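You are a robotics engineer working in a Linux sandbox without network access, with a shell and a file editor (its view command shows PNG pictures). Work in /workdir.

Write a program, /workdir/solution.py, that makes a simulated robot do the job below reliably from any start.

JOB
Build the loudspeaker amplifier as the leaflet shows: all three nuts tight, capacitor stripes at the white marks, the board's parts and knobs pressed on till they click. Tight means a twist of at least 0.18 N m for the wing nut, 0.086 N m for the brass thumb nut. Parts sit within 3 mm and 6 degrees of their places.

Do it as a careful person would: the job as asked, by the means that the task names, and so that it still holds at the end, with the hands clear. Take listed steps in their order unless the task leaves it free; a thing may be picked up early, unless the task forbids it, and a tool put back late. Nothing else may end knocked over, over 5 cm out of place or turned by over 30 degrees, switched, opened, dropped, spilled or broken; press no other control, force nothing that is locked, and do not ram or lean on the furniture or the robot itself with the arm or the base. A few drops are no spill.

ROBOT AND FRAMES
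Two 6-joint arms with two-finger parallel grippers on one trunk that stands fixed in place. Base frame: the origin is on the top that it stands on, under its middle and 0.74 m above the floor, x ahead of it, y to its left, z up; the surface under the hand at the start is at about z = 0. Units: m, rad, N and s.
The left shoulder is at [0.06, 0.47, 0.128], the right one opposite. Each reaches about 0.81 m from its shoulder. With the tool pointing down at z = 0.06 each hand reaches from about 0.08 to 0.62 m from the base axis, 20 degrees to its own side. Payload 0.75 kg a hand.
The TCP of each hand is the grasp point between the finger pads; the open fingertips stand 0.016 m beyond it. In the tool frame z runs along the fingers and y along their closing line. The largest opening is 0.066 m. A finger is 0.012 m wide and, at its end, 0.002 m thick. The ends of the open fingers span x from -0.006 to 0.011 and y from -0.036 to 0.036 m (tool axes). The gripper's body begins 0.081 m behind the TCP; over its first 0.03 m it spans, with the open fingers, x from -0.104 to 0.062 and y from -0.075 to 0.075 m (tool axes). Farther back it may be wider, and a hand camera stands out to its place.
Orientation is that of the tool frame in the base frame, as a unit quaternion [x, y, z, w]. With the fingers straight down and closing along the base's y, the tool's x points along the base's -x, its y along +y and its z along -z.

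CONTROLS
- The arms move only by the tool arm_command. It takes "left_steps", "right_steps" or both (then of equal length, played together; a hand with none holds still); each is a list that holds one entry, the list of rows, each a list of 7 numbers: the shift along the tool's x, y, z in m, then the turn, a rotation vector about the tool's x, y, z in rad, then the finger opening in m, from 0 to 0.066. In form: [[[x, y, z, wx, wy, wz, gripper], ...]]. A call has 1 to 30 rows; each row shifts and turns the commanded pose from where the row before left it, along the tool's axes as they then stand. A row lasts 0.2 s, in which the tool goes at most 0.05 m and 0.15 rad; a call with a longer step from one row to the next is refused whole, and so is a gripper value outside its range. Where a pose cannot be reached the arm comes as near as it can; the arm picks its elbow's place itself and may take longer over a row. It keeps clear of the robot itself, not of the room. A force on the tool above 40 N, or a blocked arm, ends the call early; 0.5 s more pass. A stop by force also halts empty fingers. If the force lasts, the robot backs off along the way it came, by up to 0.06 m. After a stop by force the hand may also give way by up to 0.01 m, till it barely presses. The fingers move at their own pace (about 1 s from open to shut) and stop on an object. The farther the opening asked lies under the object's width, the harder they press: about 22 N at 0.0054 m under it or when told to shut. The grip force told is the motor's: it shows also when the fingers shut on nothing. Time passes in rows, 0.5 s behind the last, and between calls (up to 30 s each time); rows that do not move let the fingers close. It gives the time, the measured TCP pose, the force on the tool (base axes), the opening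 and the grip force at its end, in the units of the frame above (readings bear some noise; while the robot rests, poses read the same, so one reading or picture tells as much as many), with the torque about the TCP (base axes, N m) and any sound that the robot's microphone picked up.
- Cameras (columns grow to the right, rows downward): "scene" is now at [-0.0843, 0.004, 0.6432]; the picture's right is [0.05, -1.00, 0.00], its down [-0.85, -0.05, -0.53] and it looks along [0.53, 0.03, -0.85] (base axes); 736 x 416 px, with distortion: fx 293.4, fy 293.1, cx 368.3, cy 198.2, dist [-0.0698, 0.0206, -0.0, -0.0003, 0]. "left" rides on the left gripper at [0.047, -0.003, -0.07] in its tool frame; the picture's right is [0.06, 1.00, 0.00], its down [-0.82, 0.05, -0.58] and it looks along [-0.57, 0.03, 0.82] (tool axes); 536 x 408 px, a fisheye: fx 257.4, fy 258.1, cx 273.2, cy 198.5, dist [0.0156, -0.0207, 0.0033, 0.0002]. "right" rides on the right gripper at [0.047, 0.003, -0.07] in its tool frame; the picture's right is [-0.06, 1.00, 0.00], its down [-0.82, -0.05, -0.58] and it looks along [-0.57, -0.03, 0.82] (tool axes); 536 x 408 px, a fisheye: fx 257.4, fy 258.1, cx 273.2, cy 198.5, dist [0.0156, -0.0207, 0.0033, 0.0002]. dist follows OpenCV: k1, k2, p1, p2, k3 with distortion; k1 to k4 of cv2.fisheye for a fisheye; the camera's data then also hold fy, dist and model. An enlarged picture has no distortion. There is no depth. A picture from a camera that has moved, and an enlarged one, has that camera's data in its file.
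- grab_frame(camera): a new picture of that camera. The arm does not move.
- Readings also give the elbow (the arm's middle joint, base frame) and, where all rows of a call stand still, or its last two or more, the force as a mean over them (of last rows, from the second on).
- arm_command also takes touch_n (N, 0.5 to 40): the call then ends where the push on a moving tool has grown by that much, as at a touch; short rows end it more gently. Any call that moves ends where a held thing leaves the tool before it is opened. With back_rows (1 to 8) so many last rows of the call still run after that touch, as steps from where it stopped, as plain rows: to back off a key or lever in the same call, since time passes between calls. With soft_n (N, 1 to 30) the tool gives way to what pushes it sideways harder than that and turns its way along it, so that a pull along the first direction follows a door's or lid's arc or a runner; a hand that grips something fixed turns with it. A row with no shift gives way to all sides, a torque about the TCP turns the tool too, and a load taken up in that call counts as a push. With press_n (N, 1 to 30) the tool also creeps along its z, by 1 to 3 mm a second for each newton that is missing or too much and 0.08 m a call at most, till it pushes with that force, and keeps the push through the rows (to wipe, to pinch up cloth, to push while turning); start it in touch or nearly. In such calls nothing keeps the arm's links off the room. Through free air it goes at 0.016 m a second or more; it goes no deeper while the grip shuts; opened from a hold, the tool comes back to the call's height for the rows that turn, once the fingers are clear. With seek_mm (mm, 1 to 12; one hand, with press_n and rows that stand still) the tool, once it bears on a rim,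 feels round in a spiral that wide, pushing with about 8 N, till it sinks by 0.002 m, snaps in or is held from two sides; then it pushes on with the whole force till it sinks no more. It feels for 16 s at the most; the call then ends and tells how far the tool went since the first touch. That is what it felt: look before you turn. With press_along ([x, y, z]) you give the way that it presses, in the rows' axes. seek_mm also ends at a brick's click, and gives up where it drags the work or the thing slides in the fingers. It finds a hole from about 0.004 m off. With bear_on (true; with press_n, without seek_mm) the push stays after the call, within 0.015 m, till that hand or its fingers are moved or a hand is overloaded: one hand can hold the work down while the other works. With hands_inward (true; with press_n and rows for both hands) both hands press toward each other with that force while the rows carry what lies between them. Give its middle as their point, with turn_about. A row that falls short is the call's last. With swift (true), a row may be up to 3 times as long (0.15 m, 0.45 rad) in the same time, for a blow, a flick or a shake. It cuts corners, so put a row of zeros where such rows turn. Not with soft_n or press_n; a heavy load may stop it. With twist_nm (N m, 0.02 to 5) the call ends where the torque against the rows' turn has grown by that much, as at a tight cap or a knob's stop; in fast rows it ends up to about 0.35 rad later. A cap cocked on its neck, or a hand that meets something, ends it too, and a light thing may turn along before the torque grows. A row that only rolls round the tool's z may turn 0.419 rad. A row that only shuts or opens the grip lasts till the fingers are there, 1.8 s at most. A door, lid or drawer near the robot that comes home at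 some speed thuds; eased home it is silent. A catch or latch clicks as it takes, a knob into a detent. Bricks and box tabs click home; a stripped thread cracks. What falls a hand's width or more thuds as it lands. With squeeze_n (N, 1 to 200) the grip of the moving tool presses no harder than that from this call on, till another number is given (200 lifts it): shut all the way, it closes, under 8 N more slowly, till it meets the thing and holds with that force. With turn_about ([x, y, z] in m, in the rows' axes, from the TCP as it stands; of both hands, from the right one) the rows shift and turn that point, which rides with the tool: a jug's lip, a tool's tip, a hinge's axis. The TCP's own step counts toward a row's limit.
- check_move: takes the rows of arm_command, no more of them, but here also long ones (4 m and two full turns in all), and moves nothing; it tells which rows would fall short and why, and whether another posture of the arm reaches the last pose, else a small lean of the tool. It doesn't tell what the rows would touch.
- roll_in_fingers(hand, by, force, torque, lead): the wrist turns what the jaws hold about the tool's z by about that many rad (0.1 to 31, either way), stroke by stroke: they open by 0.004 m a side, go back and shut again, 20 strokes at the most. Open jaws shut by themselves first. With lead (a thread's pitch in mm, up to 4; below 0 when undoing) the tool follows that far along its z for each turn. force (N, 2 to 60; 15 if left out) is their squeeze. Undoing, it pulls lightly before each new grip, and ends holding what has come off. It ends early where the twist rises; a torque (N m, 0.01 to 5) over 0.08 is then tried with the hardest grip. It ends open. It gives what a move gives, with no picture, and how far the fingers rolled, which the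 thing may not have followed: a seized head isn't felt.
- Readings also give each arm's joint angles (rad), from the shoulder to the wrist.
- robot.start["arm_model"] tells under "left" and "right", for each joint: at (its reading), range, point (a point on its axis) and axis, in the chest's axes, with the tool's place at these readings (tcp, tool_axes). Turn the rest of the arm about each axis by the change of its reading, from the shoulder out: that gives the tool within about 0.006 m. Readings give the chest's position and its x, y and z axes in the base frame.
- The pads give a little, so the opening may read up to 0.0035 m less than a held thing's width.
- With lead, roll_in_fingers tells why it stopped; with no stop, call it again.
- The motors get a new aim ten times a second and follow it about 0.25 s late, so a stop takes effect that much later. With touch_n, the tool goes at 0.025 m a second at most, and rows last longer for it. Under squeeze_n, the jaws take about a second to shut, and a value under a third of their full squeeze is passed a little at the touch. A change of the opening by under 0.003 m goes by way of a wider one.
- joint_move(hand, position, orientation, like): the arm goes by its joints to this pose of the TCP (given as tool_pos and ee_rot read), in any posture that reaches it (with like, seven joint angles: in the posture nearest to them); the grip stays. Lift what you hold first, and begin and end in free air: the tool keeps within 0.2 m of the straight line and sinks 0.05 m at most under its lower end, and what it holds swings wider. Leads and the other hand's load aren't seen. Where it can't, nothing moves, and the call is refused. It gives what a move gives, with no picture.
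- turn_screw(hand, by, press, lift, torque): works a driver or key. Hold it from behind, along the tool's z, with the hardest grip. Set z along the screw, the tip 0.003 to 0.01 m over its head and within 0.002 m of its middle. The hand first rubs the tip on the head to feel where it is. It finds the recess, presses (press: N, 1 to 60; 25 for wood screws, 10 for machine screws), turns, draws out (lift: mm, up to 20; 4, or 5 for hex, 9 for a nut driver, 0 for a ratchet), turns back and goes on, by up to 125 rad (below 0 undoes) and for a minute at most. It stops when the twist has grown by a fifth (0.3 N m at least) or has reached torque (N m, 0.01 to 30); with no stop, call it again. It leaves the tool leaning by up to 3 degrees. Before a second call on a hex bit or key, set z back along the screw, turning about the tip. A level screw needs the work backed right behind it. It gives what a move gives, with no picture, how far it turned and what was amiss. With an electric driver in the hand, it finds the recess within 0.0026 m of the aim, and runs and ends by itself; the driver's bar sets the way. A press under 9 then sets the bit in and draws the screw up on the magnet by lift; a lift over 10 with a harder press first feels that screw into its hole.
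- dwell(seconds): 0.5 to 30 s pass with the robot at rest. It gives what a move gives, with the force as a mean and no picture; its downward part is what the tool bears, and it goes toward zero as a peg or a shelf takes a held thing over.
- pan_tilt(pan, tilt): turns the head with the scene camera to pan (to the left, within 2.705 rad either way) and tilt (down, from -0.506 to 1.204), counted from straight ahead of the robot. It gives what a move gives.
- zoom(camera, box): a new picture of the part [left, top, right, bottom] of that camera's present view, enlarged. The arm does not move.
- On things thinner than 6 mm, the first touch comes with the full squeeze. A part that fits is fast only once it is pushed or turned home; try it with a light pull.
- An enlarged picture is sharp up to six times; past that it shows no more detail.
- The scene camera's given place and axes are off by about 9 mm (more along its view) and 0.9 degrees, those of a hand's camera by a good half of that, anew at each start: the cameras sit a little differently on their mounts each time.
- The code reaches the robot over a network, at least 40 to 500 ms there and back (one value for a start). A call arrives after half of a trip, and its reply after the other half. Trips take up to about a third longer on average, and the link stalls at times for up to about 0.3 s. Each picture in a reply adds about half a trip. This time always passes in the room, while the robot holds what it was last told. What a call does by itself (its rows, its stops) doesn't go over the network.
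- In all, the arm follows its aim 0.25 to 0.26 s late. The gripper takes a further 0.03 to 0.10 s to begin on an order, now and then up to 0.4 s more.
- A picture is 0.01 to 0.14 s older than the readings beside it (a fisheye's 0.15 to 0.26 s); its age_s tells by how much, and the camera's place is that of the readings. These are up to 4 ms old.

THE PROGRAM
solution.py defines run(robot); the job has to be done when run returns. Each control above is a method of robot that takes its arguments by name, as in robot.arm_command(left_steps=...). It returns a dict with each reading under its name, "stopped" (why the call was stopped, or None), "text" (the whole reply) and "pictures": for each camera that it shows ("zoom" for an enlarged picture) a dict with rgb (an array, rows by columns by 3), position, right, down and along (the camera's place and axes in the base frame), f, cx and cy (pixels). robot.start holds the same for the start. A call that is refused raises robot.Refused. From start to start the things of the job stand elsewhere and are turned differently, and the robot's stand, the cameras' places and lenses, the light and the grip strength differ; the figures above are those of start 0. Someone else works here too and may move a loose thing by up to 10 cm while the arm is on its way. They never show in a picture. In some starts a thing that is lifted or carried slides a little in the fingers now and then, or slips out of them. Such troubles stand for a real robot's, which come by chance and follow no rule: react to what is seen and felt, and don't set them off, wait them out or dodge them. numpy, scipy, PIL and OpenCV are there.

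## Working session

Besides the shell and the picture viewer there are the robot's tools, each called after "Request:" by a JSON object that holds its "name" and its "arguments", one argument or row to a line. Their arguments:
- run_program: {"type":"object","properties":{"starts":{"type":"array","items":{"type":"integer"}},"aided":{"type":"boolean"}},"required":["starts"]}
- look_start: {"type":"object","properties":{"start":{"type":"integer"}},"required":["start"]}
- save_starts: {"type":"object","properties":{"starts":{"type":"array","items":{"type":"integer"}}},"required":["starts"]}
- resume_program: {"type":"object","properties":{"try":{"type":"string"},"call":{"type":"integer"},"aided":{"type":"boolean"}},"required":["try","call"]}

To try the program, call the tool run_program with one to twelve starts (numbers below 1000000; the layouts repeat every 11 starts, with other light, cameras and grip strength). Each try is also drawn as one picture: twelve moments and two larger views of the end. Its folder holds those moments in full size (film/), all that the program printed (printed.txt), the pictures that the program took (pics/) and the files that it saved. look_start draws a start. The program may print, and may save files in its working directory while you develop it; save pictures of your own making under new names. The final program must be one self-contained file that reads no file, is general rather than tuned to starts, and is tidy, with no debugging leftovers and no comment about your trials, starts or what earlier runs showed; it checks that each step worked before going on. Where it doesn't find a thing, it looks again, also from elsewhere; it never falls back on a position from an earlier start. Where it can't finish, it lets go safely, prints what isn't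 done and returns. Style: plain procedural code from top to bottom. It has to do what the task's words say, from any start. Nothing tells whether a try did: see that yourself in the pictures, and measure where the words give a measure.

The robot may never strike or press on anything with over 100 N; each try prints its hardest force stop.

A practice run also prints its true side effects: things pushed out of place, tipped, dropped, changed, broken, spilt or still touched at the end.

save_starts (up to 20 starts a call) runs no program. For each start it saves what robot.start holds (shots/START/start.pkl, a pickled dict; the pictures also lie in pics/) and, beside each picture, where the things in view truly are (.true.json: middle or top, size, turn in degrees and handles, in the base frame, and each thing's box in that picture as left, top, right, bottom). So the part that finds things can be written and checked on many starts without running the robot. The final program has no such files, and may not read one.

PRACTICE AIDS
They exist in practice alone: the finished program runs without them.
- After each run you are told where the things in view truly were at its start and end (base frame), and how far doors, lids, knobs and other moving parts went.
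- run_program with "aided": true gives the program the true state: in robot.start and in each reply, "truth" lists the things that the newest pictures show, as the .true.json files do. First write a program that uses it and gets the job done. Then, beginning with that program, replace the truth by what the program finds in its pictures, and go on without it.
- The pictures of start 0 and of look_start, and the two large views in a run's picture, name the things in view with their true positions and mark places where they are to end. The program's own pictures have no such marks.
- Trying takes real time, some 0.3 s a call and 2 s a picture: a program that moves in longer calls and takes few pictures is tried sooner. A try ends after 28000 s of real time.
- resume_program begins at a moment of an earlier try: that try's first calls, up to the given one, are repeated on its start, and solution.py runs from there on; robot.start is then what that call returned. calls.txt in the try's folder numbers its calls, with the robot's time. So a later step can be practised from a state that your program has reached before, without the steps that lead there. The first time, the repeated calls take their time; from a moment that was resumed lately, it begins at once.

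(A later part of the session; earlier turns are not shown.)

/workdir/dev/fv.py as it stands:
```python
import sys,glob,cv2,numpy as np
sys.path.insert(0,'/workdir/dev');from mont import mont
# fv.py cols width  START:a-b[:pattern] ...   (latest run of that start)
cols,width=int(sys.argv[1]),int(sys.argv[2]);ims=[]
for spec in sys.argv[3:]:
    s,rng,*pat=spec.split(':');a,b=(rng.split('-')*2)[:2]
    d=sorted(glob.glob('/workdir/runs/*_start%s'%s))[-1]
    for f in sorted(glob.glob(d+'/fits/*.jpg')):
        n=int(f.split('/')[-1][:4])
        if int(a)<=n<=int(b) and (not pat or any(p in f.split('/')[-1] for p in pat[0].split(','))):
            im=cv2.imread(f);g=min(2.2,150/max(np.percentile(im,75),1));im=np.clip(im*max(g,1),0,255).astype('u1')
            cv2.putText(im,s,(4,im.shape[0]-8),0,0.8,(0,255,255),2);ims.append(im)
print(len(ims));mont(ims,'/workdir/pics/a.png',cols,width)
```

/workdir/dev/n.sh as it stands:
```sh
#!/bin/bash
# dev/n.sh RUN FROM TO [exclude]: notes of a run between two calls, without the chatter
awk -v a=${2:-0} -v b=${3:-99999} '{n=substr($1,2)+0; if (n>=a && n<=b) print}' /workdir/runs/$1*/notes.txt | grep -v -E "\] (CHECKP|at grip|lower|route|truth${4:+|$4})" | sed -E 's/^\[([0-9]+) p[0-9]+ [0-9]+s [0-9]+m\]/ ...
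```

```bash
cd /workdir; cat dev/fake.py | head -60; cat > dev/calls.py <<'E'
import sys,pickle,glob,numpy as np
np.set_printoptions(precision=1,suppress=True,linewidth=220)
def readlog(d):
    with open(d+'/log.pkl','rb') as f:
        while True:
            try: yield pickle.load(f)
            except EOFError: return
d=sorted(glob.glob('/workdir/runs/*_start%s'%sys.argv[1]))[-1];a,b=int(sys.argv[2]),int(sys.argv[3])
for e in readlog(d):
    if e['what']=='call' and a<=e['n']<=b and e['control']!='zoom':
        r=e['reply'];A=e['arguments'];h='left' if 'left_steps' in A else 'right' if 'right_steps' in A else None
        if not h: print(e['n'],e['control']);continue
        rows=np.array(A[h+'_steps'][0]);T=e['tools'][h]
        print(e['n'],h[0],len(rows),'d',rows[:,:3].sum(0)*1000,'r',np.degrees(rows[:,3:6].sum(0)),'g%.0f'%(rows[-1,6]*1000),{k:v for k,v in A.items() if 'steps' not in k and k!='press_along'} or '','->',T[:3,3]*1000,'lean%.0f'%np.degrees(np.arccos(-T[2,2])),'w%.1f'%(r[h+'_width']*1000),'F',np.array(r[h+'_ft_force']),(r['stopped'] or '')[:50],r.get('heard') or '')
E
python3 dev/calls.py 121 699 731; python3 dev/calls.py 130 104 167
```

```text
exec(open('dev/lab.py').read())
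def note_call(*a): pass
def note_picture(*a): pass
def note_fit(*a): pass
def checkpoint(*a): pass
def ideal_arms():
    for hand in SHOULDERS:
        m=frame(np.array([[0.06*(1 if hand=='left' else -1),1,0],[-0.82,0.05*(1 if hand=='left' else -1),-0.58],[-0.57,0.03*(1 if hand=='left' else -1),0.82]]).T,(0.047,0,-0.07));u,_,v=np.linalg.svd(m[:3,:3]);m[:3,:3]=u@v
        ARMS[hand]={'mount':m,'told mount':m,'base':np.eye(4),'offsets':np.zeros(6),'tool':np.eye(4),'way':np.zeros(6),'opening':WIDEST,'width':WIDEST,'held':None,'views':[]}
        ARMS[hand]['joints']=joints_for(hand,rest_pose(hand))
def layouts(S=range(22,33)):
    for s in S:
        WORLD.clear();WORLD.update(pickle.load(open('dev/world_%d.pkl'%s,'rb')));ideal_arms();[t.setdefault('tries',0) for t in WORLD['things']];yield s
def readlog(run):
    d=sorted(glob.glob('/workdir/runs/%s*'%run))[-1];L=[]
    with open(d+'/log.pkl','rb') as f:
        while True:
            try: L.append(pickle.load(f))
            except EOFError: break
    files=sorted(f for f in glob.glob(d+'/pics/*.png') if not f.split('/')[-1].startswith('000'))
    files=sorted(files,key=lambda f:int(f.split('/')[-1].split('_')[0]));files=files[-max([e.get('pic',0) for e in L]+[1]):]
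    for e in L:
        if e['what']=='picture': e['file']=files[e['pic']-1]
    return L
def usepic(e,run=None):
    w,a=e['state'];WORLD.update(w);ARMS.clear();ARMS.update(a)
    return dict(e['picture'],rgb=cv2.imread(e['file'])[:,:,::-1].copy())
700 l 26 d [-7.6 -9.6 63.9] r [  40.6   -9.5 -134.3] g34  -> [494.1  30.3  75.1] lean10 w34.0 F [-17.4  17.8  -3.1]  
703 l 3 d [-0.2  0.5 -2.7] r [ 0.4 -3.3  0.5] g25  -> [493.5  29.8  61.2] lean12 w25.0 F [ 19.1 -20.   -0.2]  
704 l 3 d [ 7.   2.3 22.6] r [-0.6  1.4 -0.4] g25  -> [495.5  31.5  56.9] lean12 w25.0 F [-0.1 -0.2  4. ]  
705 l 5 d [ 2.3 -4.1  8.8] r [0.8 0.  0.4] g25  -> [495.8  30.2  50. ] lean13 w25.0 F [ 2.6 -2.8  4.1]  
706 l 4 d [ 2.7 -0.6  6.9] r [0.2 0.3 0. ] g25  -> [494.3  30.4  41.6] lean12 w25.0 F [ 3.1 -2.4  3.9]  
707 l 2 d [0. 0. 0.] r [0. 0. 0.] g0  -> [495.   30.1  40.7] lean13 w14.5 F [ 11.5 -11.8   8.6]  
708 l 8 d [-16.2  -1.  -51.7] r [-0.6 -1.6 -0.2] g0  -> [490.   32.4  64.2] lean10 w14.5 F [  3.3  -3.6 -10.2]  
710 l 16 d [ 237.2 -245.4  -40.1] r [ 9.9  2.4 28.6] g0  -> [488.3  37.9  52.2] lean9 w14.5 F [-16.9  18.4  -7.5] stopped in row 3 (left hand): the force on the too 
711 l 2 d [0. 0. 0.] r [0. 0. 0.] g0  -> [488.5  37.4  52.7] lean10 w14.5 F [-18.6  19.3  -8.5]  
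712 l 1 d [-1.9 -0.1 -7.6] r [-0.  -0.7 -0.1] g0  -> [488.5  36.4  55.8] lean9 w14.5 F [-2.5  2.7 -6.6]  
713 l 2 d [0. 0. 0.] r [0. 0. 0.] g0  -> [488.5  36.4  55.8] lean9 w14.5 F [-1.3  0.7 -7.5]  
714 l 7 d [-10.4  -0.1 -42.8] r [ 0.1 -0.9 -0.1] g0  -> [483.2  32.7  83.6] lean9 w14.6 F [ -3.9   2.7 -14.8]  
715 l 19 d [ 320.5  328.  -240.9] r [ -5.5  10.9 -46.1] g0  -> [482.4  48.2  69.1] lean6 w14.6 F [-16.   17.4  -9.5] stopped in row 3 (left hand): the force on the too 
716 l 2 d [0. 0. 0.] r [0. 0. 0.] g0  -> [483.1  46.3  70.3] lean6 w14.5 F [-19.5  20.5  -9.6]  
717 l 1 d [-2.6 -0.9 -8.2] r [-0.1 -1.   0.1] g0  -> [483.3  45.9  70.4] lean6 w14.6 F [-2.9  3.9 -8.8]  
718 l 2 d [0. 0. 0.] r [0. 0. 0.] g0  -> [483.4  45.8  70.5] lean6 w14.6 F [-3.8  3.3 -8.6]  
719 l 8 d [ -3.5   0.1 -23.7] r [-0.1  0.4 -0.1] g0  -> [477.1  38.8  99.1] lean7 w14.7 F [-18.7  18.  -12.8]  
720 l 19 d [ 315.4  325.7 -233.8] r [ -3.7   6.9 -45.4] g0  -> [477.6  55.8  81. ] lean3 w14.6 F [-3.1  4.3 -5.8] stopped in row 3 (left hand): the force on the too 
721 l 2 d [0. 0. 0.] r [0. 0. 0.] g0  -> [477.8  55.4  80.8] lean3 w14.6 F [-2.8  3.5 -4.2]  
722 l 1 d [-0.6 -0.1 -6.9] r [ 0.  -0.7  0.1] g0  -> [477.3  55.6  81.7] lean3 w14.6 F [-14.6  14.4 -11.9]  
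723 l 2 d [0. 0. 0.] r [0. 0. 0.] g0  -> [477.2  55.6  81.9] lean3 w14.6 F [-12.5  13.7 -12. ]  
724 l 8 d [ -1.3   0.1 -24.9] r [-0.2  0.6  0. ] g0  -> [469.8  49.1 109.7] lean3 w15.0 F [-21.   19.4 -14.2]  
725 l 18 d [ 314.3  321.  -211.3] r [ -2.1   3.  -44.9] g0  -> [474.3  67.5  94.5] lean1 w14.9 F [-16.   18.7  -9.5] stopped in row 3 (left hand): the force on the too 
726 l 2 d [0. 0. 0.] r [0. 0. 0.] g0  -> [475.   66.5  94.1] lean1 w14.9 F [-4.1  5.6 -5.6]  
727 l 1 d [-0.9 -0.2 -6.8] r [ 0.1 -1.   0.1] g0  -> [476.   65.6  93.3] lean0 w14.9 F [ 15.8 -12.7  -3.3]  
728 l 2 d [0. 0. 0.] r [0. 0. 0.] g0  -> [476.   65.5  93.1] lean0 w14.9 F [ 14.3 -11.7  -4.1]  
729 l 8 d [ -1.9   0.2 -22.9] r [ 0.1  0.3 -0.1] g0  -> [467.8  57.4 121.2] lean0 w16.0 F [-19.   20.3 -13. ]  
730 l 18 d [ 313.8  317.5 -191.5] r [ -0.9   0.4 -44. ] g0  -> [469.9  75.2  98.7] lean4 w15.6 F [-17.3  18.  -11.9] stopped in row 3 (left hand): the force on the too 
731 l 9 d [155.7 -39.3  43.1] r [ 0.3 -5.4  8.6] g0  -> [468.3  85.3  65.6] lean6 w14.7 F [-17.6  15.4  -8.5] stopped in row 3 (left hand): the force on the too 
104 l 25 d [-219.4  379.5   20.1] r [ -8.9  -0.8 -59.6] g66  -> [613.2 490.2  54.5] lean1 w66.1 F [0.1 0.7 4.6]  
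107 l 7 d [-50.9  50.   -3.4] r [-0.5 -9.9 15.3] g66  -> [654.9 542.9  57.3] lean7 w66.1 F [-2.2 -0.5  1.8] stopped in row 6 (left hand): the force on the too 
108 l 1 d [-1.  -0.1 -7.4] r [-0.1 -0.6  0. ] g66  -> [654.3 543.3  57.1] lean7 w66.1 F [ 4.3  1.7 -1.7]  
109 l 2 d [0. 0. 0.] r [0. 0. 0.] g66  -> [655.  543.2  57.7] lean7 w66.1 F [14.4  1.2 -0.2]  
110 l 8 d [ -3.   -0.  -23.8] r [ 0.1  0.5 -0.5] g66  -> [654.4 542.7  85.1] lean8 w66.1 F [-11.9  -1.3  -4. ]  
111 l 16 d [ 340.8 -151.5 -243.1] r [ 0.6  8.1 -0.3] g66  -> [279.2 429.3 312.8] lean1 w66.1 F [ 5.8 -0.9  4.2]  
132 l 19 d [-345.6  154.   276.6] r [-0.4 -8.3 -0.5] g66  -> [655.3 541.9  53.9] lean7 w66.1 F [-36.6  -4.1  -0.7]  
134 l 2 d [-3.4  3.  -6.5] r [-1.2 -3.3 -0.8] g66  -> [659.9 543.7  44.1] lean10 w66.1 F [25.5  4.1  0. ]  
135 l 3 d [ 3.7 -1.3 13.8] r [0.  0.7 0.8] g66  -> [658.9 544.2  37.2] lean10 w66.1 F [17.   2.7 -0.1]  
136 l 3 d [ 2.8 -1.5 13.8] r [ 0.5  0.5 -0.1] g66  -> [660.6 543.8  34.2] lean11 w66.1 F [1.7 1.  4.2]  
137 l 4 d [2.5 1.1 7.6] r [-0.3  0.3 -0.4] g66  -> [659.5 545.   26.4] lean10 w66.1 F [-4.3 -0.1  2.4]  
138 l 1 d [ -4.8  -1.6 -10.2] r [ 0.4 -1.2  0.5] g66  -> [659.5 542.6  25.9] lean10 w66.1 F [-8.3 -0.2 -2.6]  
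139 l 1 d [-0.5  2.5 -0. ] r [-0.7 -0.2 -0.2] g66  -> [659.3 545.   26.8] lean10 w66.1 F [-8.3 -1.5 -1.9]  
140 l 1 d [-0.7 -2.1 -0. ] r [ 0.6 -0.2  0.2] g66  -> [661.9 542.5  26.8] lean11 w66.1 F [15.1  1.7  0.3]  
141 l 2 d [0. 0. 0.] r [0. 0. 0.] g0  -> [661.4 543.5  25.9] lean11 w57.2 F [5.2 0.  0.2]  
142 l 8 d [ -7.5   1.4 -40.6] r [-0.6  0.  -0.3] g0  -> [657.5 543.8  49.8] lean9 w57.2 F [  3.7  -0.2 -10.1]  
144 l 26 d [ 201.3 -461.2 -112.2] r [15.2 -1.4 43.1] g0  -> [658.8 543.6  67.8] lean10 w57.2 F [-11.8  -1.8  -4.2] stopped in row 3 (left hand): the force on the too 
145 l 2 d [0. 0. 0.] r [0. 0. 0.] g0  -> [658.8 543.6  67.7] lean10 w57.2 F [-11.6  -2.5  -3.9]  
146 l 1 d [-1.2 -0.  -7.2] r [-0.1 -0.6  0. ] g0  -> [658.3 543.9  66.6] lean10 w57.2 F [16.4  2.9 -2.5]  
147 l 2 d [0. 0. 0.] r [0. 0. 0.] g0  -> [658.3 543.8  66.6] lean10 w57.2 F [14.7  1.6 -2.3]  
148 l 8 d [ -3.7   0.1 -22.3] r [0.2 0.6 0.2] g0  -> [657.7 544.4  92.1] lean10 w57.2 F [-15.9  -1.8  -8.1]  
149 l 16 d [ 339.  -148.5 -244.6] r [ 1.6 10.4  0.3] g0  -> [642.  534.1  83.3] lean6 w57.2 F [-14.2  -1.1  -6. ] stopped in row 3 (left hand): the force on the too 
150 l 2 d [0. 0. 0.] r [0. 0. 0.] g0  -> [642.5 538.2  84.6] lean6 w57.2 F [-16.8  -1.5  -6.3]  
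151 l 1 d [-0.8  4.  -8.4] r [-0.3 -0.9 -0.4] g0  -> [642.8 540.   84.8] lean6 w57.2 F [ 2.9  1.  -4.1]  
152 l 2 d [0. 0. 0.] r [0. 0. 0.] g0  -> [643.1 540.3  85.1] lean7 w57.2 F [ 5.8  1.1 -4.6]  
153 l 8 d [ -3.5   1.9 -24.2] r [0.2 0.4 0.1] g0  -> [644.2 542.5 120. ] lean7 w57.2 F [-22.5  -3.6  -7.7]  
154 l 15 d [ 337.3 -144.1 -208.1] r [0.8 7.7 1.2] g0  -> [628.2 531.8 107.7] lean3 w56.9 F [-13.2  -1.8  -6.9] stopped in row 3 (left hand): the force on the too 
155 l 2 d [0. 0. 0.] r [0. 0. 0.] g0  -> [628.5 537.2 109.5] lean3 w56.6 F [-8.4 -1.  -3.8]  
156 l 1 d [-0.   5.1 -8.8] r [-0.2 -0.9 -0.4] g0  -> [628.8 537.1 112.4] lean3 w56.6 F [-12.4  -2.   -9.2]  
157 l 2 d [0. 0. 0.] r [0. 0. 0.] g0  -> [628.9 537.4 113. ] lean4 w56.6 F [-11.1  -0.9  -8. ]  
158 l 8 d [ -2.5  -0.1 -27.4] r [-0.   0.5  0.3] g0  -> [629.4 538.8 147.9] lean4 w56.6 F [-23.3  -3.5 -10. ]  
159 l 14 d [ 333.9 -136.1 -170.8] r [0.4 4.7 2.3] g0  -> [614.4 531.1 135.6] lean0 w56.6 F [-13.7  -0.6  -7.6] stopped in row 3 (left hand): the force on the too 
160 l 25 d [ 108.8 -544.9   64.1] r [ 8.1  1.1 55.8] g0  -> [610.3 532.5 187.6] lean5 w56.6 F [-4.2 -0.7 -1.9] stopped in row 4 (left hand): the force on the too 
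161 l 24 d [ 104.3 -544.   116.3] r [ 8.8  6.4 55.7] g0  -> [301.7 124.5  60.5] lean2 w56.5 F [-1.   1.   0.1]  
162 l 6 d [-0.   1.1  9. ] r [-0.   0.  -0.2] g0  -> [303.8 125.3  51.5] lean2 w56.5 F [-0.2 -1.5  0.5]  
163 l 5 d [-0.1 -1.   6. ] r [-0.   0.   0.1] g0  -> [304.3 124.5  46.1] lean2 w56.5 F [-0.1 -0.2  1.5]  
164 l 7 d [-0.1  0.5  9. ] r [-0.2  0.   0. ] g0  -> [305.4 124.6  41. ] lean1 w56.5 F [ 1.  -1.1  7.6]  
165 l 1 d [ -4.4   3.9 -11.4] r [ 0.2 -1.   0.1] g0  -> [305.5 126.1  41.4] lean2 w56.5 F [-4.5  5.1 -5.8]  
166 l 2 d [0. 0. 0.] r [0. 0. 0.] g65  -> [307.2 125.7  42.3] lean2 w64.4 F [-2.7  2.6 -3.3]  
167 l 8 d [ -2.3   1.5 -38. ] r [ 0.  -0.8  0.3] g65  -> [310.1 125.6  74.7] lean2 w64.4 F [ 1.  -1.9 -6.5]  
```

```bash
cd /workdir; python3 dev/fv.py 4 400 121:652-710:seat,look,second,hand; ls runs/022_start121 runs/022_start121/film | head -30
```

```text
7
runs/022_start121:
calls.txt
film
film.png
fits
log.pkl
notes.txt
pics
printed.txt
solution.py
state_0073.pkl
state_0099.pkl
state_0101.pkl
state_0127.pkl
state_0129.pkl
state_0152.pkl
state_0154.pkl
state_0179.pkl
state_0295.pkl
state_0297.pkl
state_0321.pkl
state_0323.pkl
state_0347.pkl
state_0349.pkl
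state_0376.pkl
state_0378.pkl
state_0399.pkl
state_0402.pkl
state_0430.pkl
state_0464.pkl
```

View /workdir/pics/a.png

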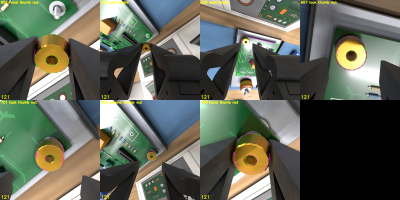

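```bash
cd /workdir; python3 dev/fv.py 4 1600 121:652-710:seat,look,second,hand
```

```text
7
```

View /workdir/pics/a.png

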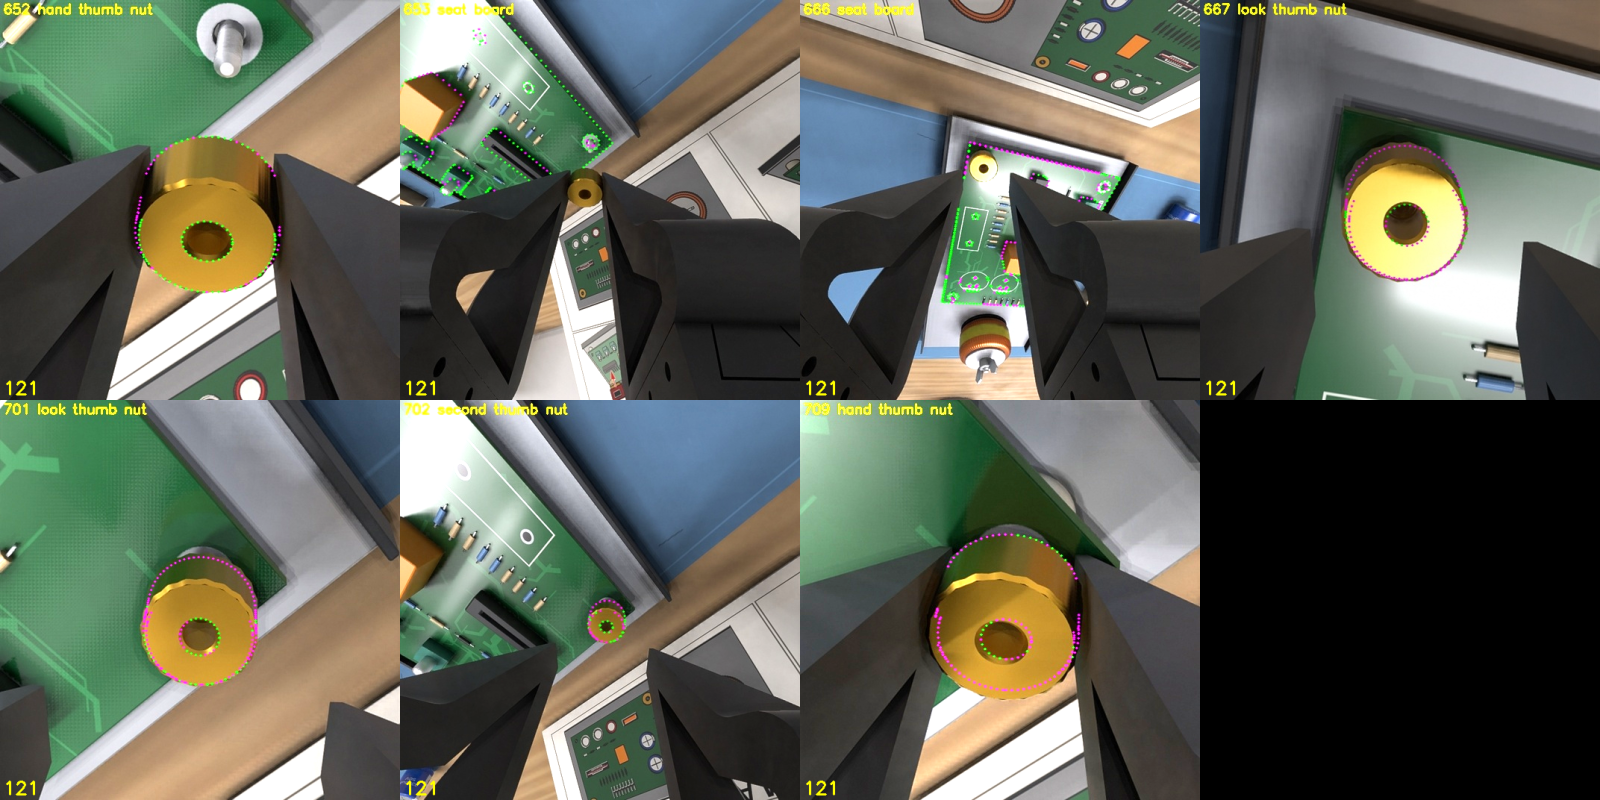

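View /workdir/runs/022_start121/film.png

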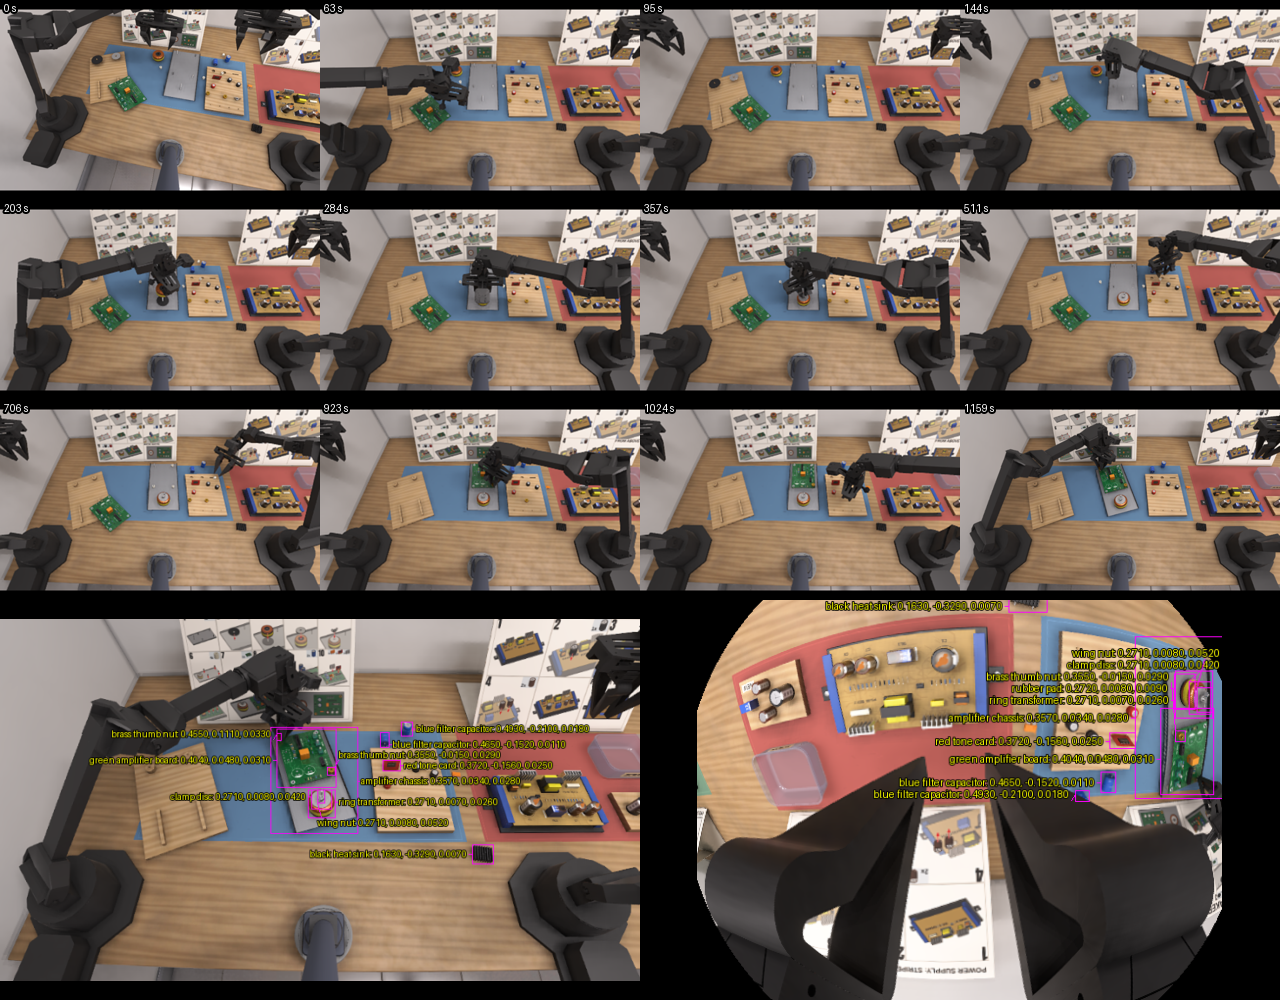

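```bash
cd /workdir; W=150 dev/n.sh 022_start123 72 220 "fixture\|view" | head -70; python3 dev/fv.py 5 1800 123:75-219:look,second,hand,hunt
```

```text
72 view right 0.89 [0.5 0.3 0. -0.4 0.4 0.2]
72 arm right [-32. -3. -9. 61. -18. -27.] [1.34 1.35 1.32]
72 MOVE pad left 0.000286 seat [0.22 -0.01 0.01] lean 0 w 0.056 None
75 look pad 0.784 0.988 [0.03 -0.69 0.34 7.26 -1.56 56.03]
80 shut 53.4 56 [0.64 0.47 -0.65 -0.33 -2.55 -8.44]
82 in hand pad still 0.85 [0.46 0.23 10.3 ] CHOSEN
82 in hand pad slid 0.877 [0.31 0.82 -1.65] 
83 TROUBLE pad stopped in row 7 (left hand): the held thing left the tool; the commanded pose is now the measured one
108 fixture chassis 0.853 [0.25 -0.01 -0.47 0.69 -0.15 0.01]
108 fixture small tray 0.89 [-0.23 0.11 0.4 -0.35 0.16 -0.13]
108 fixture large tray 0.737 [0.12 0.19 -0.26 -1. 1.18 1.26]
108 find pad [0.01, 0.02, 0.14, 0.07, 0.1, 0.0, 0.0, 0.09, 0.08]
108 found pad 1 []
111 find pad [0.03, 0.04, 0.38, 0.01, 0.43, 0.27, 0.15]
111 MOVE pad right 0.00562 seat [0.22 -0.01 0.01] lean 0 w 0.056 None
115 look pad 0.0233 1 [1.57 0.36 -0.06 5.07 -2.63 -2.81]
116 find pad [0.02, 0.15]
116 second look 0.058 []
116 TROUBLE pad the pad is not where it was
140 fixture chassis 0.852 [-0. 0. -0.46 0.7 -0.13 -0.01]
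140 fixture small tray 0.891 [-0.01 0. 0.41 -0.32 0.16 -0.04]
140 fixture large tray 0.737 [0.01 0.01 -0.26 -0.98 1.16 -0.03]
140 find pad [0.01, 0.02, 0.16, 0.07, 0.04, 0.0, 0.0, 0.09, 0.08]
140 found pad 1 []
142 find pad [0.02, 0.22, 0.17, 0.33, 0.23]
144 find pad [0.16]
147 find pad [0.35, 0.28, 0.52, 0.17]
147 MOVE pad left 3.03 seat [0.22 -0.01 0.01] lean 5 w 0.056 None
152 look pad 0 0 [0. 0. 0. 0. 0. 0.]
153 find pad []
153 second look 0 []
153 TROUBLE pad the pad is not where it was
178 fixture chassis 0.852 [0. -0. -0.47 0.68 -0.12 0.02]
178 fixture small tray 0.89 [0.01 -0. 0.41 -0.35 0.15 0.04]
178 fixture large tray 0.737 [-0.01 -0.01 -0.26 -1. 1.18 0.05]
178 find pad [0.01, 0.02, 0.17, 0.06, 0.06, 0.0, 0.0, 0.1, 0.08]
178 found pad 1 []
181 find pad [0.08, 0.18, 0.3]
183 find pad [0.0, 0.31, 0.09, 0.04, 0.15, 0.16]
186 find pad [0.04, 0.01, 0.19, 0.01, 0.22, 0.0, 0.3]
189 find pad [0.05, 0.08, 0.39, 0.0, 0.0, 0.31, 0.02, 0.14]
189 MOVE pad left 0.018 seat [0.22 -0.01 0.01] lean 5 w 0.056 None
189 TROUBLE pad there is no clear way for the arm
215 fixture chassis 0.848 [-0.03 -0.01 -0.42 0.7 -0. 0.12]
215 fixture small tray 0.896 [0.01 -0.01 0.4 -0.32 0.13 0.06]
215 fixture large tray 0.736 [-0. 0. -0.26 -1.02 1.17 -0.01]
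215 find pad [0.01, 0.02, 0.15, 0.07, 0.06, 0.0, 0.0, 0.09, 0.09]
215 found pad 1 [array([0.21, -0.09, 0.01])]
215 MOVE pad left 0.018 seat [0.22 -0.01 0.01] lean 5 w 0.056 None
217 look pad 0.0548 0.778 [10.53 -9.48 0.47 -2.88 -8.38 4.63]
218 find pad [0.01, 0.03, 0.06, 0.4, 0.3]
218 second look 0.105 []
218 TROUBLE pad the pad is not where it was
218 GIVE UP pad
16
```

View /workdir/pics/a.png

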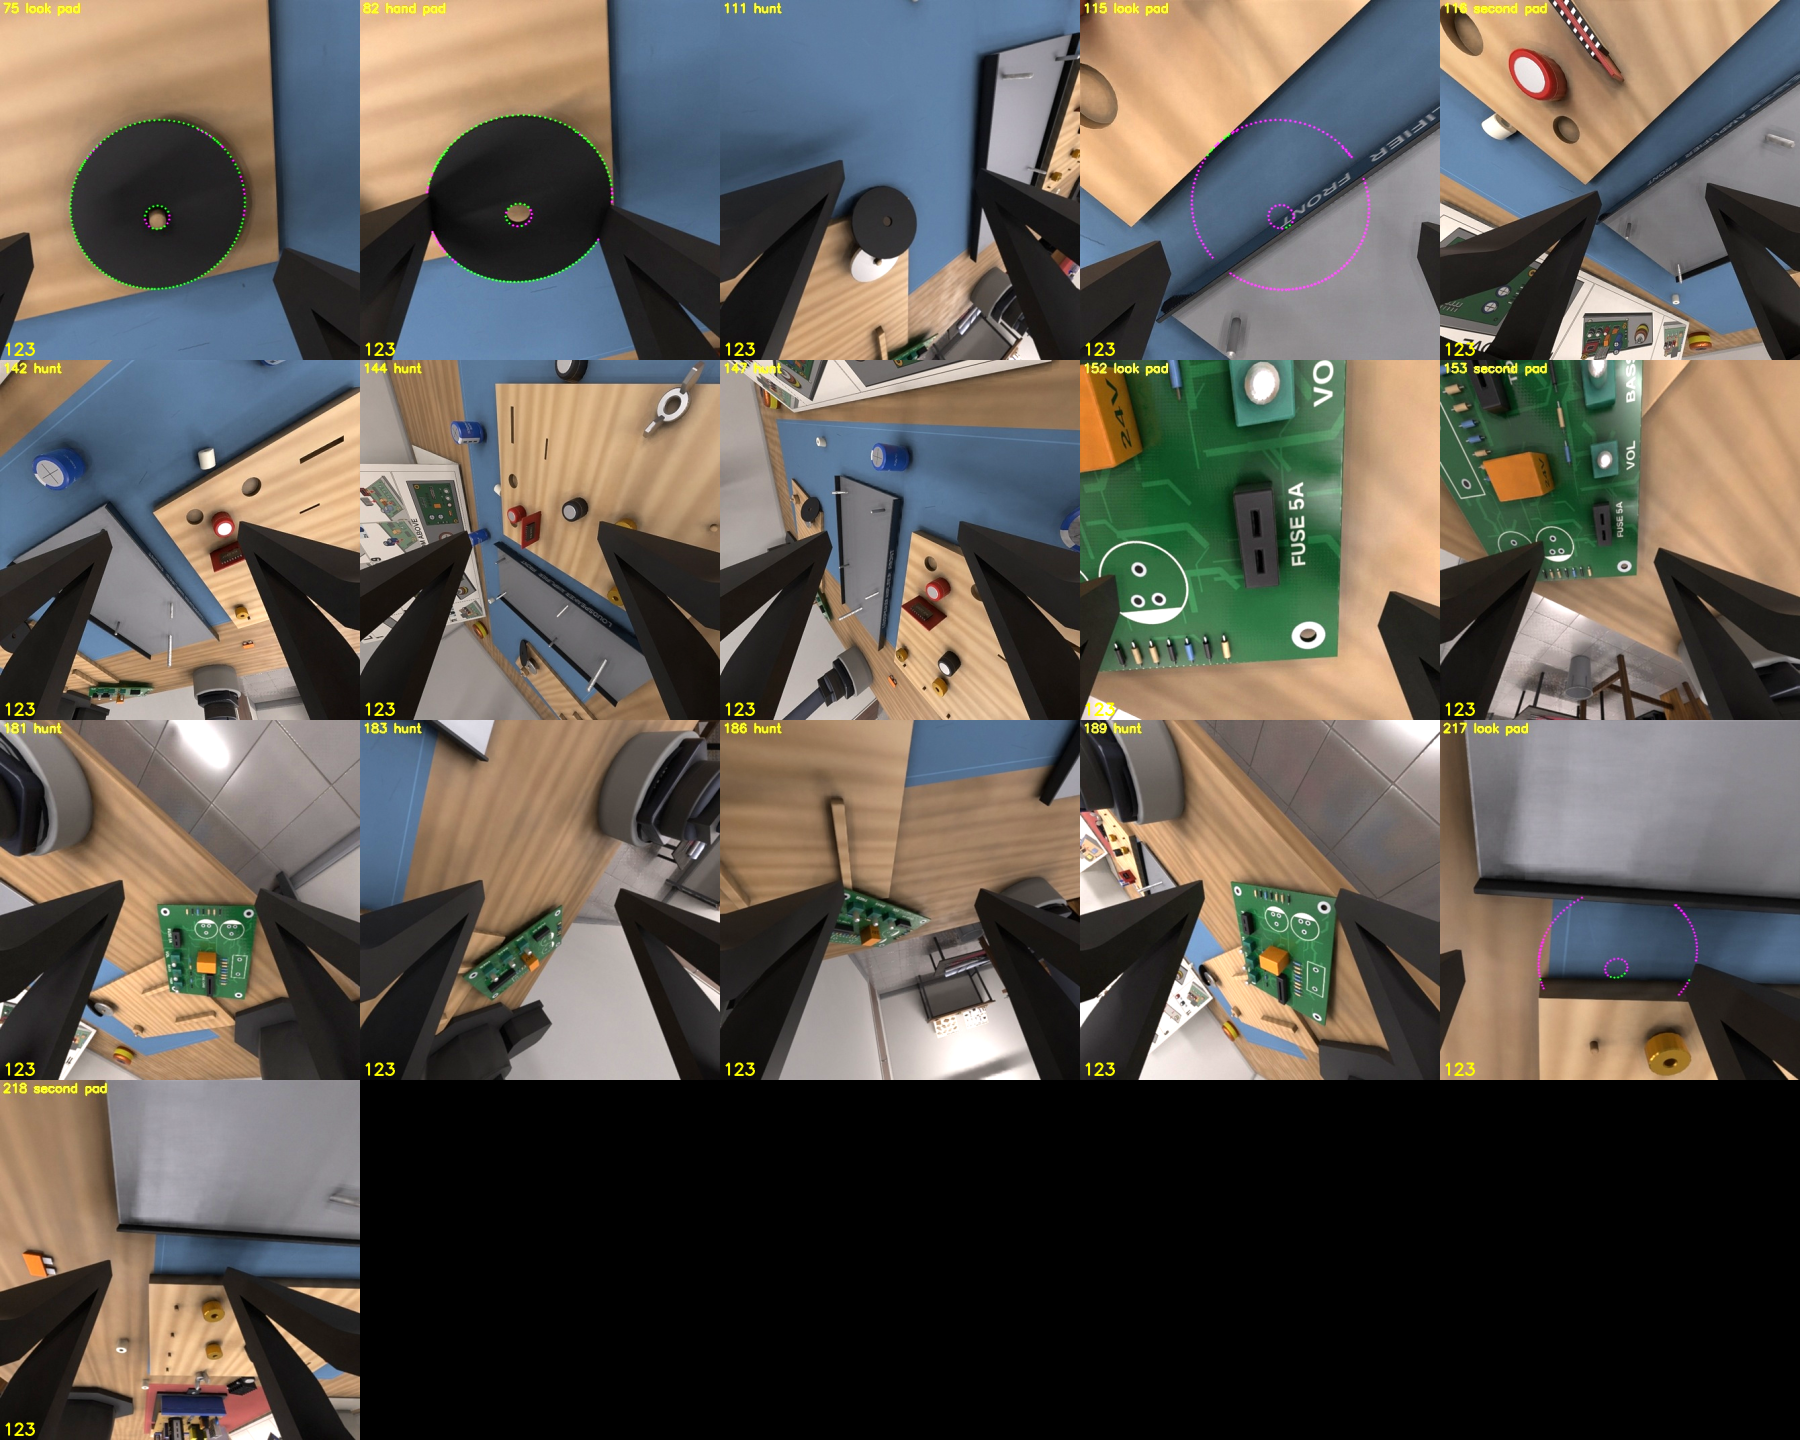

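```bash
cd /workdir; W=150 dev/n.sh 022_start126 125 470 "fixture\|view" | grep -v "find disc \[[0-9., ]*\]$" | head -70; python3 dev/fv.py 5 1800 126:135-240:look,second,hand,hunt,seat,s
```

```text
125 sink 17.4 12.7
130 seat chassis 0.749 0.749 304 [0.21 0.22 -0.22 0.37 -0.17 0.38]
131 look transformer 0.445 0.972 [-0.36 0.62 0.48 -6.07 -2.02 -11.07]
131 SEATED transformer 0.445 -0.985 0.233 0.379 0 []
131 MOVE disc left 0.000218 seat [0.38 0.04 0.04] lean 0 w 0.044 None
133 look disc 0.677 0.982 [0.58 -0.05 -0.13 -12.94 16.07 -48.77]
138 shut 43.1 44 [-0.03 0.09 0.15 -0.84 -5.63 -2.64]
140 in hand disc still 0.367 [-0.8 -0.27 -14.94] CHOSEN
140 in hand disc slid 0.422 [-0.2 -1.46 -2.89] 
142 in hand disc still 0.424 [0.19 -0.12 -7.63] CHOSEN
142 in hand disc slid 0.425 [0.16 -0.1 -9.66] 
143 seat chassis 0.761 0.761 296 [0.21 -0.07 -0.54 0.57 -0.37 0.04]
150 offered [1.65 -0.29 15.66 -1.48 -8.05 -0.26]
151 sink 13.5 8.5
151 sunk [2.69 0.74 13.46]
153 sought [4.7 -0.18 7.77]
155 sink 7.98 -1.16
159 seat chassis 0.78 0.78 355 [-0.36 -0.12 -0.36 0.64 0.09 0.29]
160 look disc 0.129 0.966 [5.79 -7.37 -0.27 -0.28 32.51 67.55]
160 SEATED disc 0.129 14 3.25 0.393 0 []
160 NOT FAST disc
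160 MOVE disc left 0.000104 seat [0.38 0.04 0.04] lean 0 w 0.044 None
162 look disc 0.0766 1 [2.04 -2.49 -0.2 7.58 9.71 -44.02]
163 second look 0.153 []
163 TROUBLE disc the disc is not where it was
187 fixture chassis 0.876 [0.46 0.29 -0.48 -0.69 0.16 1. ]
187 fixture small tray 0.92 [-0.13 0.06 0.22 0.35 0.01 -0.05]
187 fixture large tray 0.956 [0.11 0.23 -0.23 -0.83 0.57 0.73]
187 found disc 1 []
189 MOVE disc left 0.00782 seat [0.38 0.04 0.04] lean 0 w 0.044 None
192 look disc 0.111 0.942 [0.38 6.27 -0.16 3.6 6.48 1.69]
193 second look 0.229 []
193 TROUBLE disc the disc is not where it was
217 fixture chassis 0.875 [-0. -0. -0.48 -0.7 0.16 0.01]
217 fixture small tray 0.919 [-0. -0. 0.22 0.35 0.02 -0.01]
217 fixture large tray 0.957 [0. 0. -0.24 -0.81 0.58 0.02]
217 found disc 1 []
235 MOVE disc right 0.0728 seat [0.38 0.04 0.04] lean 10 w 0.044 None
238 look disc 0.127 0.97 [0.49 -2.48 0.26 9.16 -11.94 -0.14]
239 second look 0.292 []
239 TROUBLE disc the disc is not where it was
263 fixture chassis 0.876 [0. -0.02 -0.48 -0.68 0.16 -0.05]
263 fixture small tray 0.917 [-0.01 -0.02 0.22 0.36 0.02 -0.02]
263 fixture large tray 0.957 [0.01 -0.02 -0.24 -0.78 0.61 -0.01]
263 found disc 1 []
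339 TROUBLE disc the disc is not to be found
360 fixture chassis 0.876 [-0. 0.02 -0.48 -0.7 0.16 0.05]
360 fixture small tray 0.919 [0.01 0.02 0.22 0.35 0.02 0.03]
360 fixture large tray 0.956 [-0.02 0.02 -0.23 -0.81 0.61 0.04]
360 found disc 1 []
365 MOVE disc left 0.0367 seat [0.38 0.04 0.04] lean 5 w 0.044 None
368 look disc 0.0118 0.931 [-1. -9.93 0.02 1.53 0.59 -0.12]
369 second look 0.0367 []
369 TROUBLE disc the disc is not where it was
369 GIVE UP disc
393 fixture chassis 0.876 [-0. 0. -0.48 -0.68 0.17 -0. ]
393 fixture small tray 0.919 [-0. -0. 0.22 0.35 0.03 -0.01]
393 fixture large tray 0.956 [0. -0. -0.23 -0.83 0.58 -0.05]
393 found disc 1 []
393 MOVE wing nut right 1.72 rest [0.1 0.06 0. ] lean 10 w 0.013 None
395 look wing nut 0.0237 1 [4.05 10.77 0.04 35.24 -38.13 1542.75]
396 find wing nut [0.59]
396 second look 0.0255 [(0.59, array([51., -56., 0., -28., 26., -1521.]))]
396 REPLAN [55.4 -45.34 0.08 -2.64 -12.34 21.65]
396 MOVE wing nut right 1.51 rest [0.1 0.06 0. ] lean 0 w 0.013 None
399 look wing nut 0.377 1 [-0.37 -0.01 1.25 38.63 -2.75 12.13]
404 shut 12.9 13 [-0.98 -0.5 -1.85 2.39 1.74 4.13]
406 in hand wing nut still 0.335 [-0.52 -0.01 0.19] CHOSEN
406 in hand wing nut slid 0.334 [0.14 -1.83 -0.83] 
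408 in hand wing nut still 0.33 [0.01 -0. 0.34] CHOSEN
24
```

View /workdir/pics/a.png

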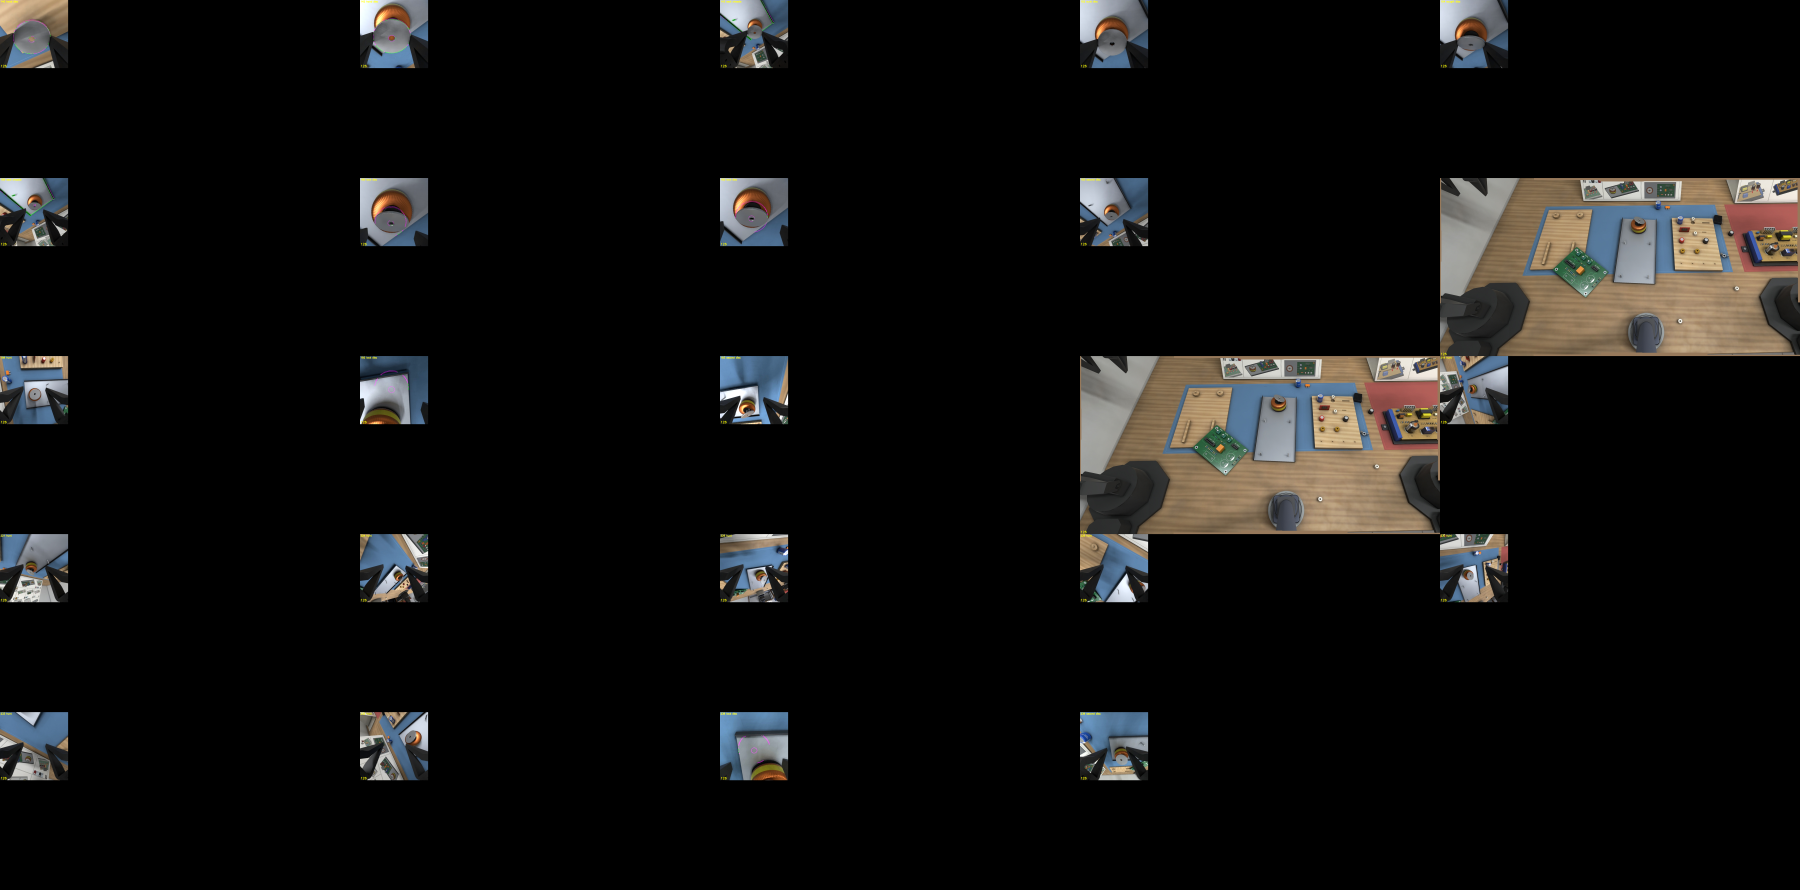

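```bash
cd /workdir; python3 dev/fv.py 3 1500 126:140-162:look,hand,sunk,sought; python3 dev/calls.py 126 143 158; grep -A12 "\] lower" runs/022_start126/notes.txt | awk '{n=substr($1,2)+0; if (n>=143 && n<=151) print}' | cut -c1-100
```

```text
6
144 l 1 d [0.1 3.2 3.1] r [ 0.9  0.5 -0.1] g0  -> [387.3  36.1  90.7] lean1 w43.1 F [-10.6  13.8  -3. ]  
145 l 5 d [ 1.7 -5.8 13.3] r [0.1 0.6 0.1] g0  -> [383.3  35.8  74.8] lean2 w43.1 F [ 5.8 -7.2  3.5]  
146 l 1 d [ -3.8   3.  -10. ] r [-0.4 -1.8  0.3] g0  -> [384.3  34.3  78.1] lean1 w43.1 F [ 1.2 -3.2 -1.9]  
147 l 3 d [ 1.7  0.3 15.5] r [-0.2  1.2 -0.7] g0  -> [385.6  35.   73.6] lean1 w43.1 F [ 3.2 -5.8  3.2]  
148 l 1 d [-0.4 -1.7 -9.9] r [ 0.6 -0.8  0.1] g0  -> [383.8  35.1  71.5] lean1 w43.1 F [ 11.1 -16.8  -0.2]  
149 l 1 d [-2.4  1.6 -0. ] r [-0.4 -0.7 -0. ] g0  -> [384.1  34.9  71.1] lean1 w43.1 F [-2.4  1.5 -4.5]  
150 l 1 d [-0.7  0.4 -0. ] r [-0.1 -0.2  0.3] g0  -> [386.4  34.3  71.7] lean1 w43.1 F [-3.1  4.9 -5.5]  
151 l 5 d [ 2.1 -0.9 17.1] r [ 0.1  1.2 -0.1] g0  -> [387.   33.2  69.5] lean0 w43.1 F [ 2.8 -4.9  9.5]  
153 l 3 d [0. 0. 0.] r [0. 0. 0.] g0 {'press_n': 5, 'seek_mm': 3} -> [387.5  31.5  63.9] lean1 w41.8 F [-5.3  7.4  0.2] stopped in row 3 (left hand): it sank and bears ag 
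155 l 6 d [ 2.3 -0.2 12.2] r [0.  0.3 0. ] g0  -> [388.5  30.5  64.2] lean2 w41.8 F [ 7.2 -8.8 11.7]  
156 l 1 d [ -3.6   0.5 -19. ] r [ 0.1 -1.8 -0. ] g0  -> [388.6  30.3  64.3] lean2 w41.8 F [  9.  -12.5  -1. ]  
157 l 2 d [0. 0. 0.] r [0. 0. 0.] g50  -> [388.2  31.   64.5] lean2 w50.6 F [ 2.7 -4.7 -2.5]  
158 l 8 d [ -2.1   0.8 -40.2] r [ 0.1 -0.9 -0. ] g50  -> [387.6  31.4  96. ] lean2 w50.6 F [ 2.2 -3.5 -6.2]  
[143 p59 257s 9m] seat chassis 0.761 0.761 296 [ 0.21 -0.07 -0.54  0.57 -0.37  0.04]
[145 p59 260s 9m] lower [-1.72  1.31  2.29  2.06]
[146 p59 261s 9m] lower [-0.6  -0.25  5.6  -6.95]
[147 p59 262s 9m] lower [ 0.79  0.45  1.06 -0.4 ]
[148 p59 263s 9m] lower [-1.14  0.52 -1.01 -0.29]
[149 p59 264s 9m] lower [-0.82  0.31 -1.42  2.42]
[150 p59 265s 9m] offered [ 1.65 -0.29 15.66 -1.48 -8.05 -0.26]
[151 p59 266s 9m] sink 13.5 8.5
[151 p59 266s 9m] sunk [ 2.69  0.74 13.46]
```

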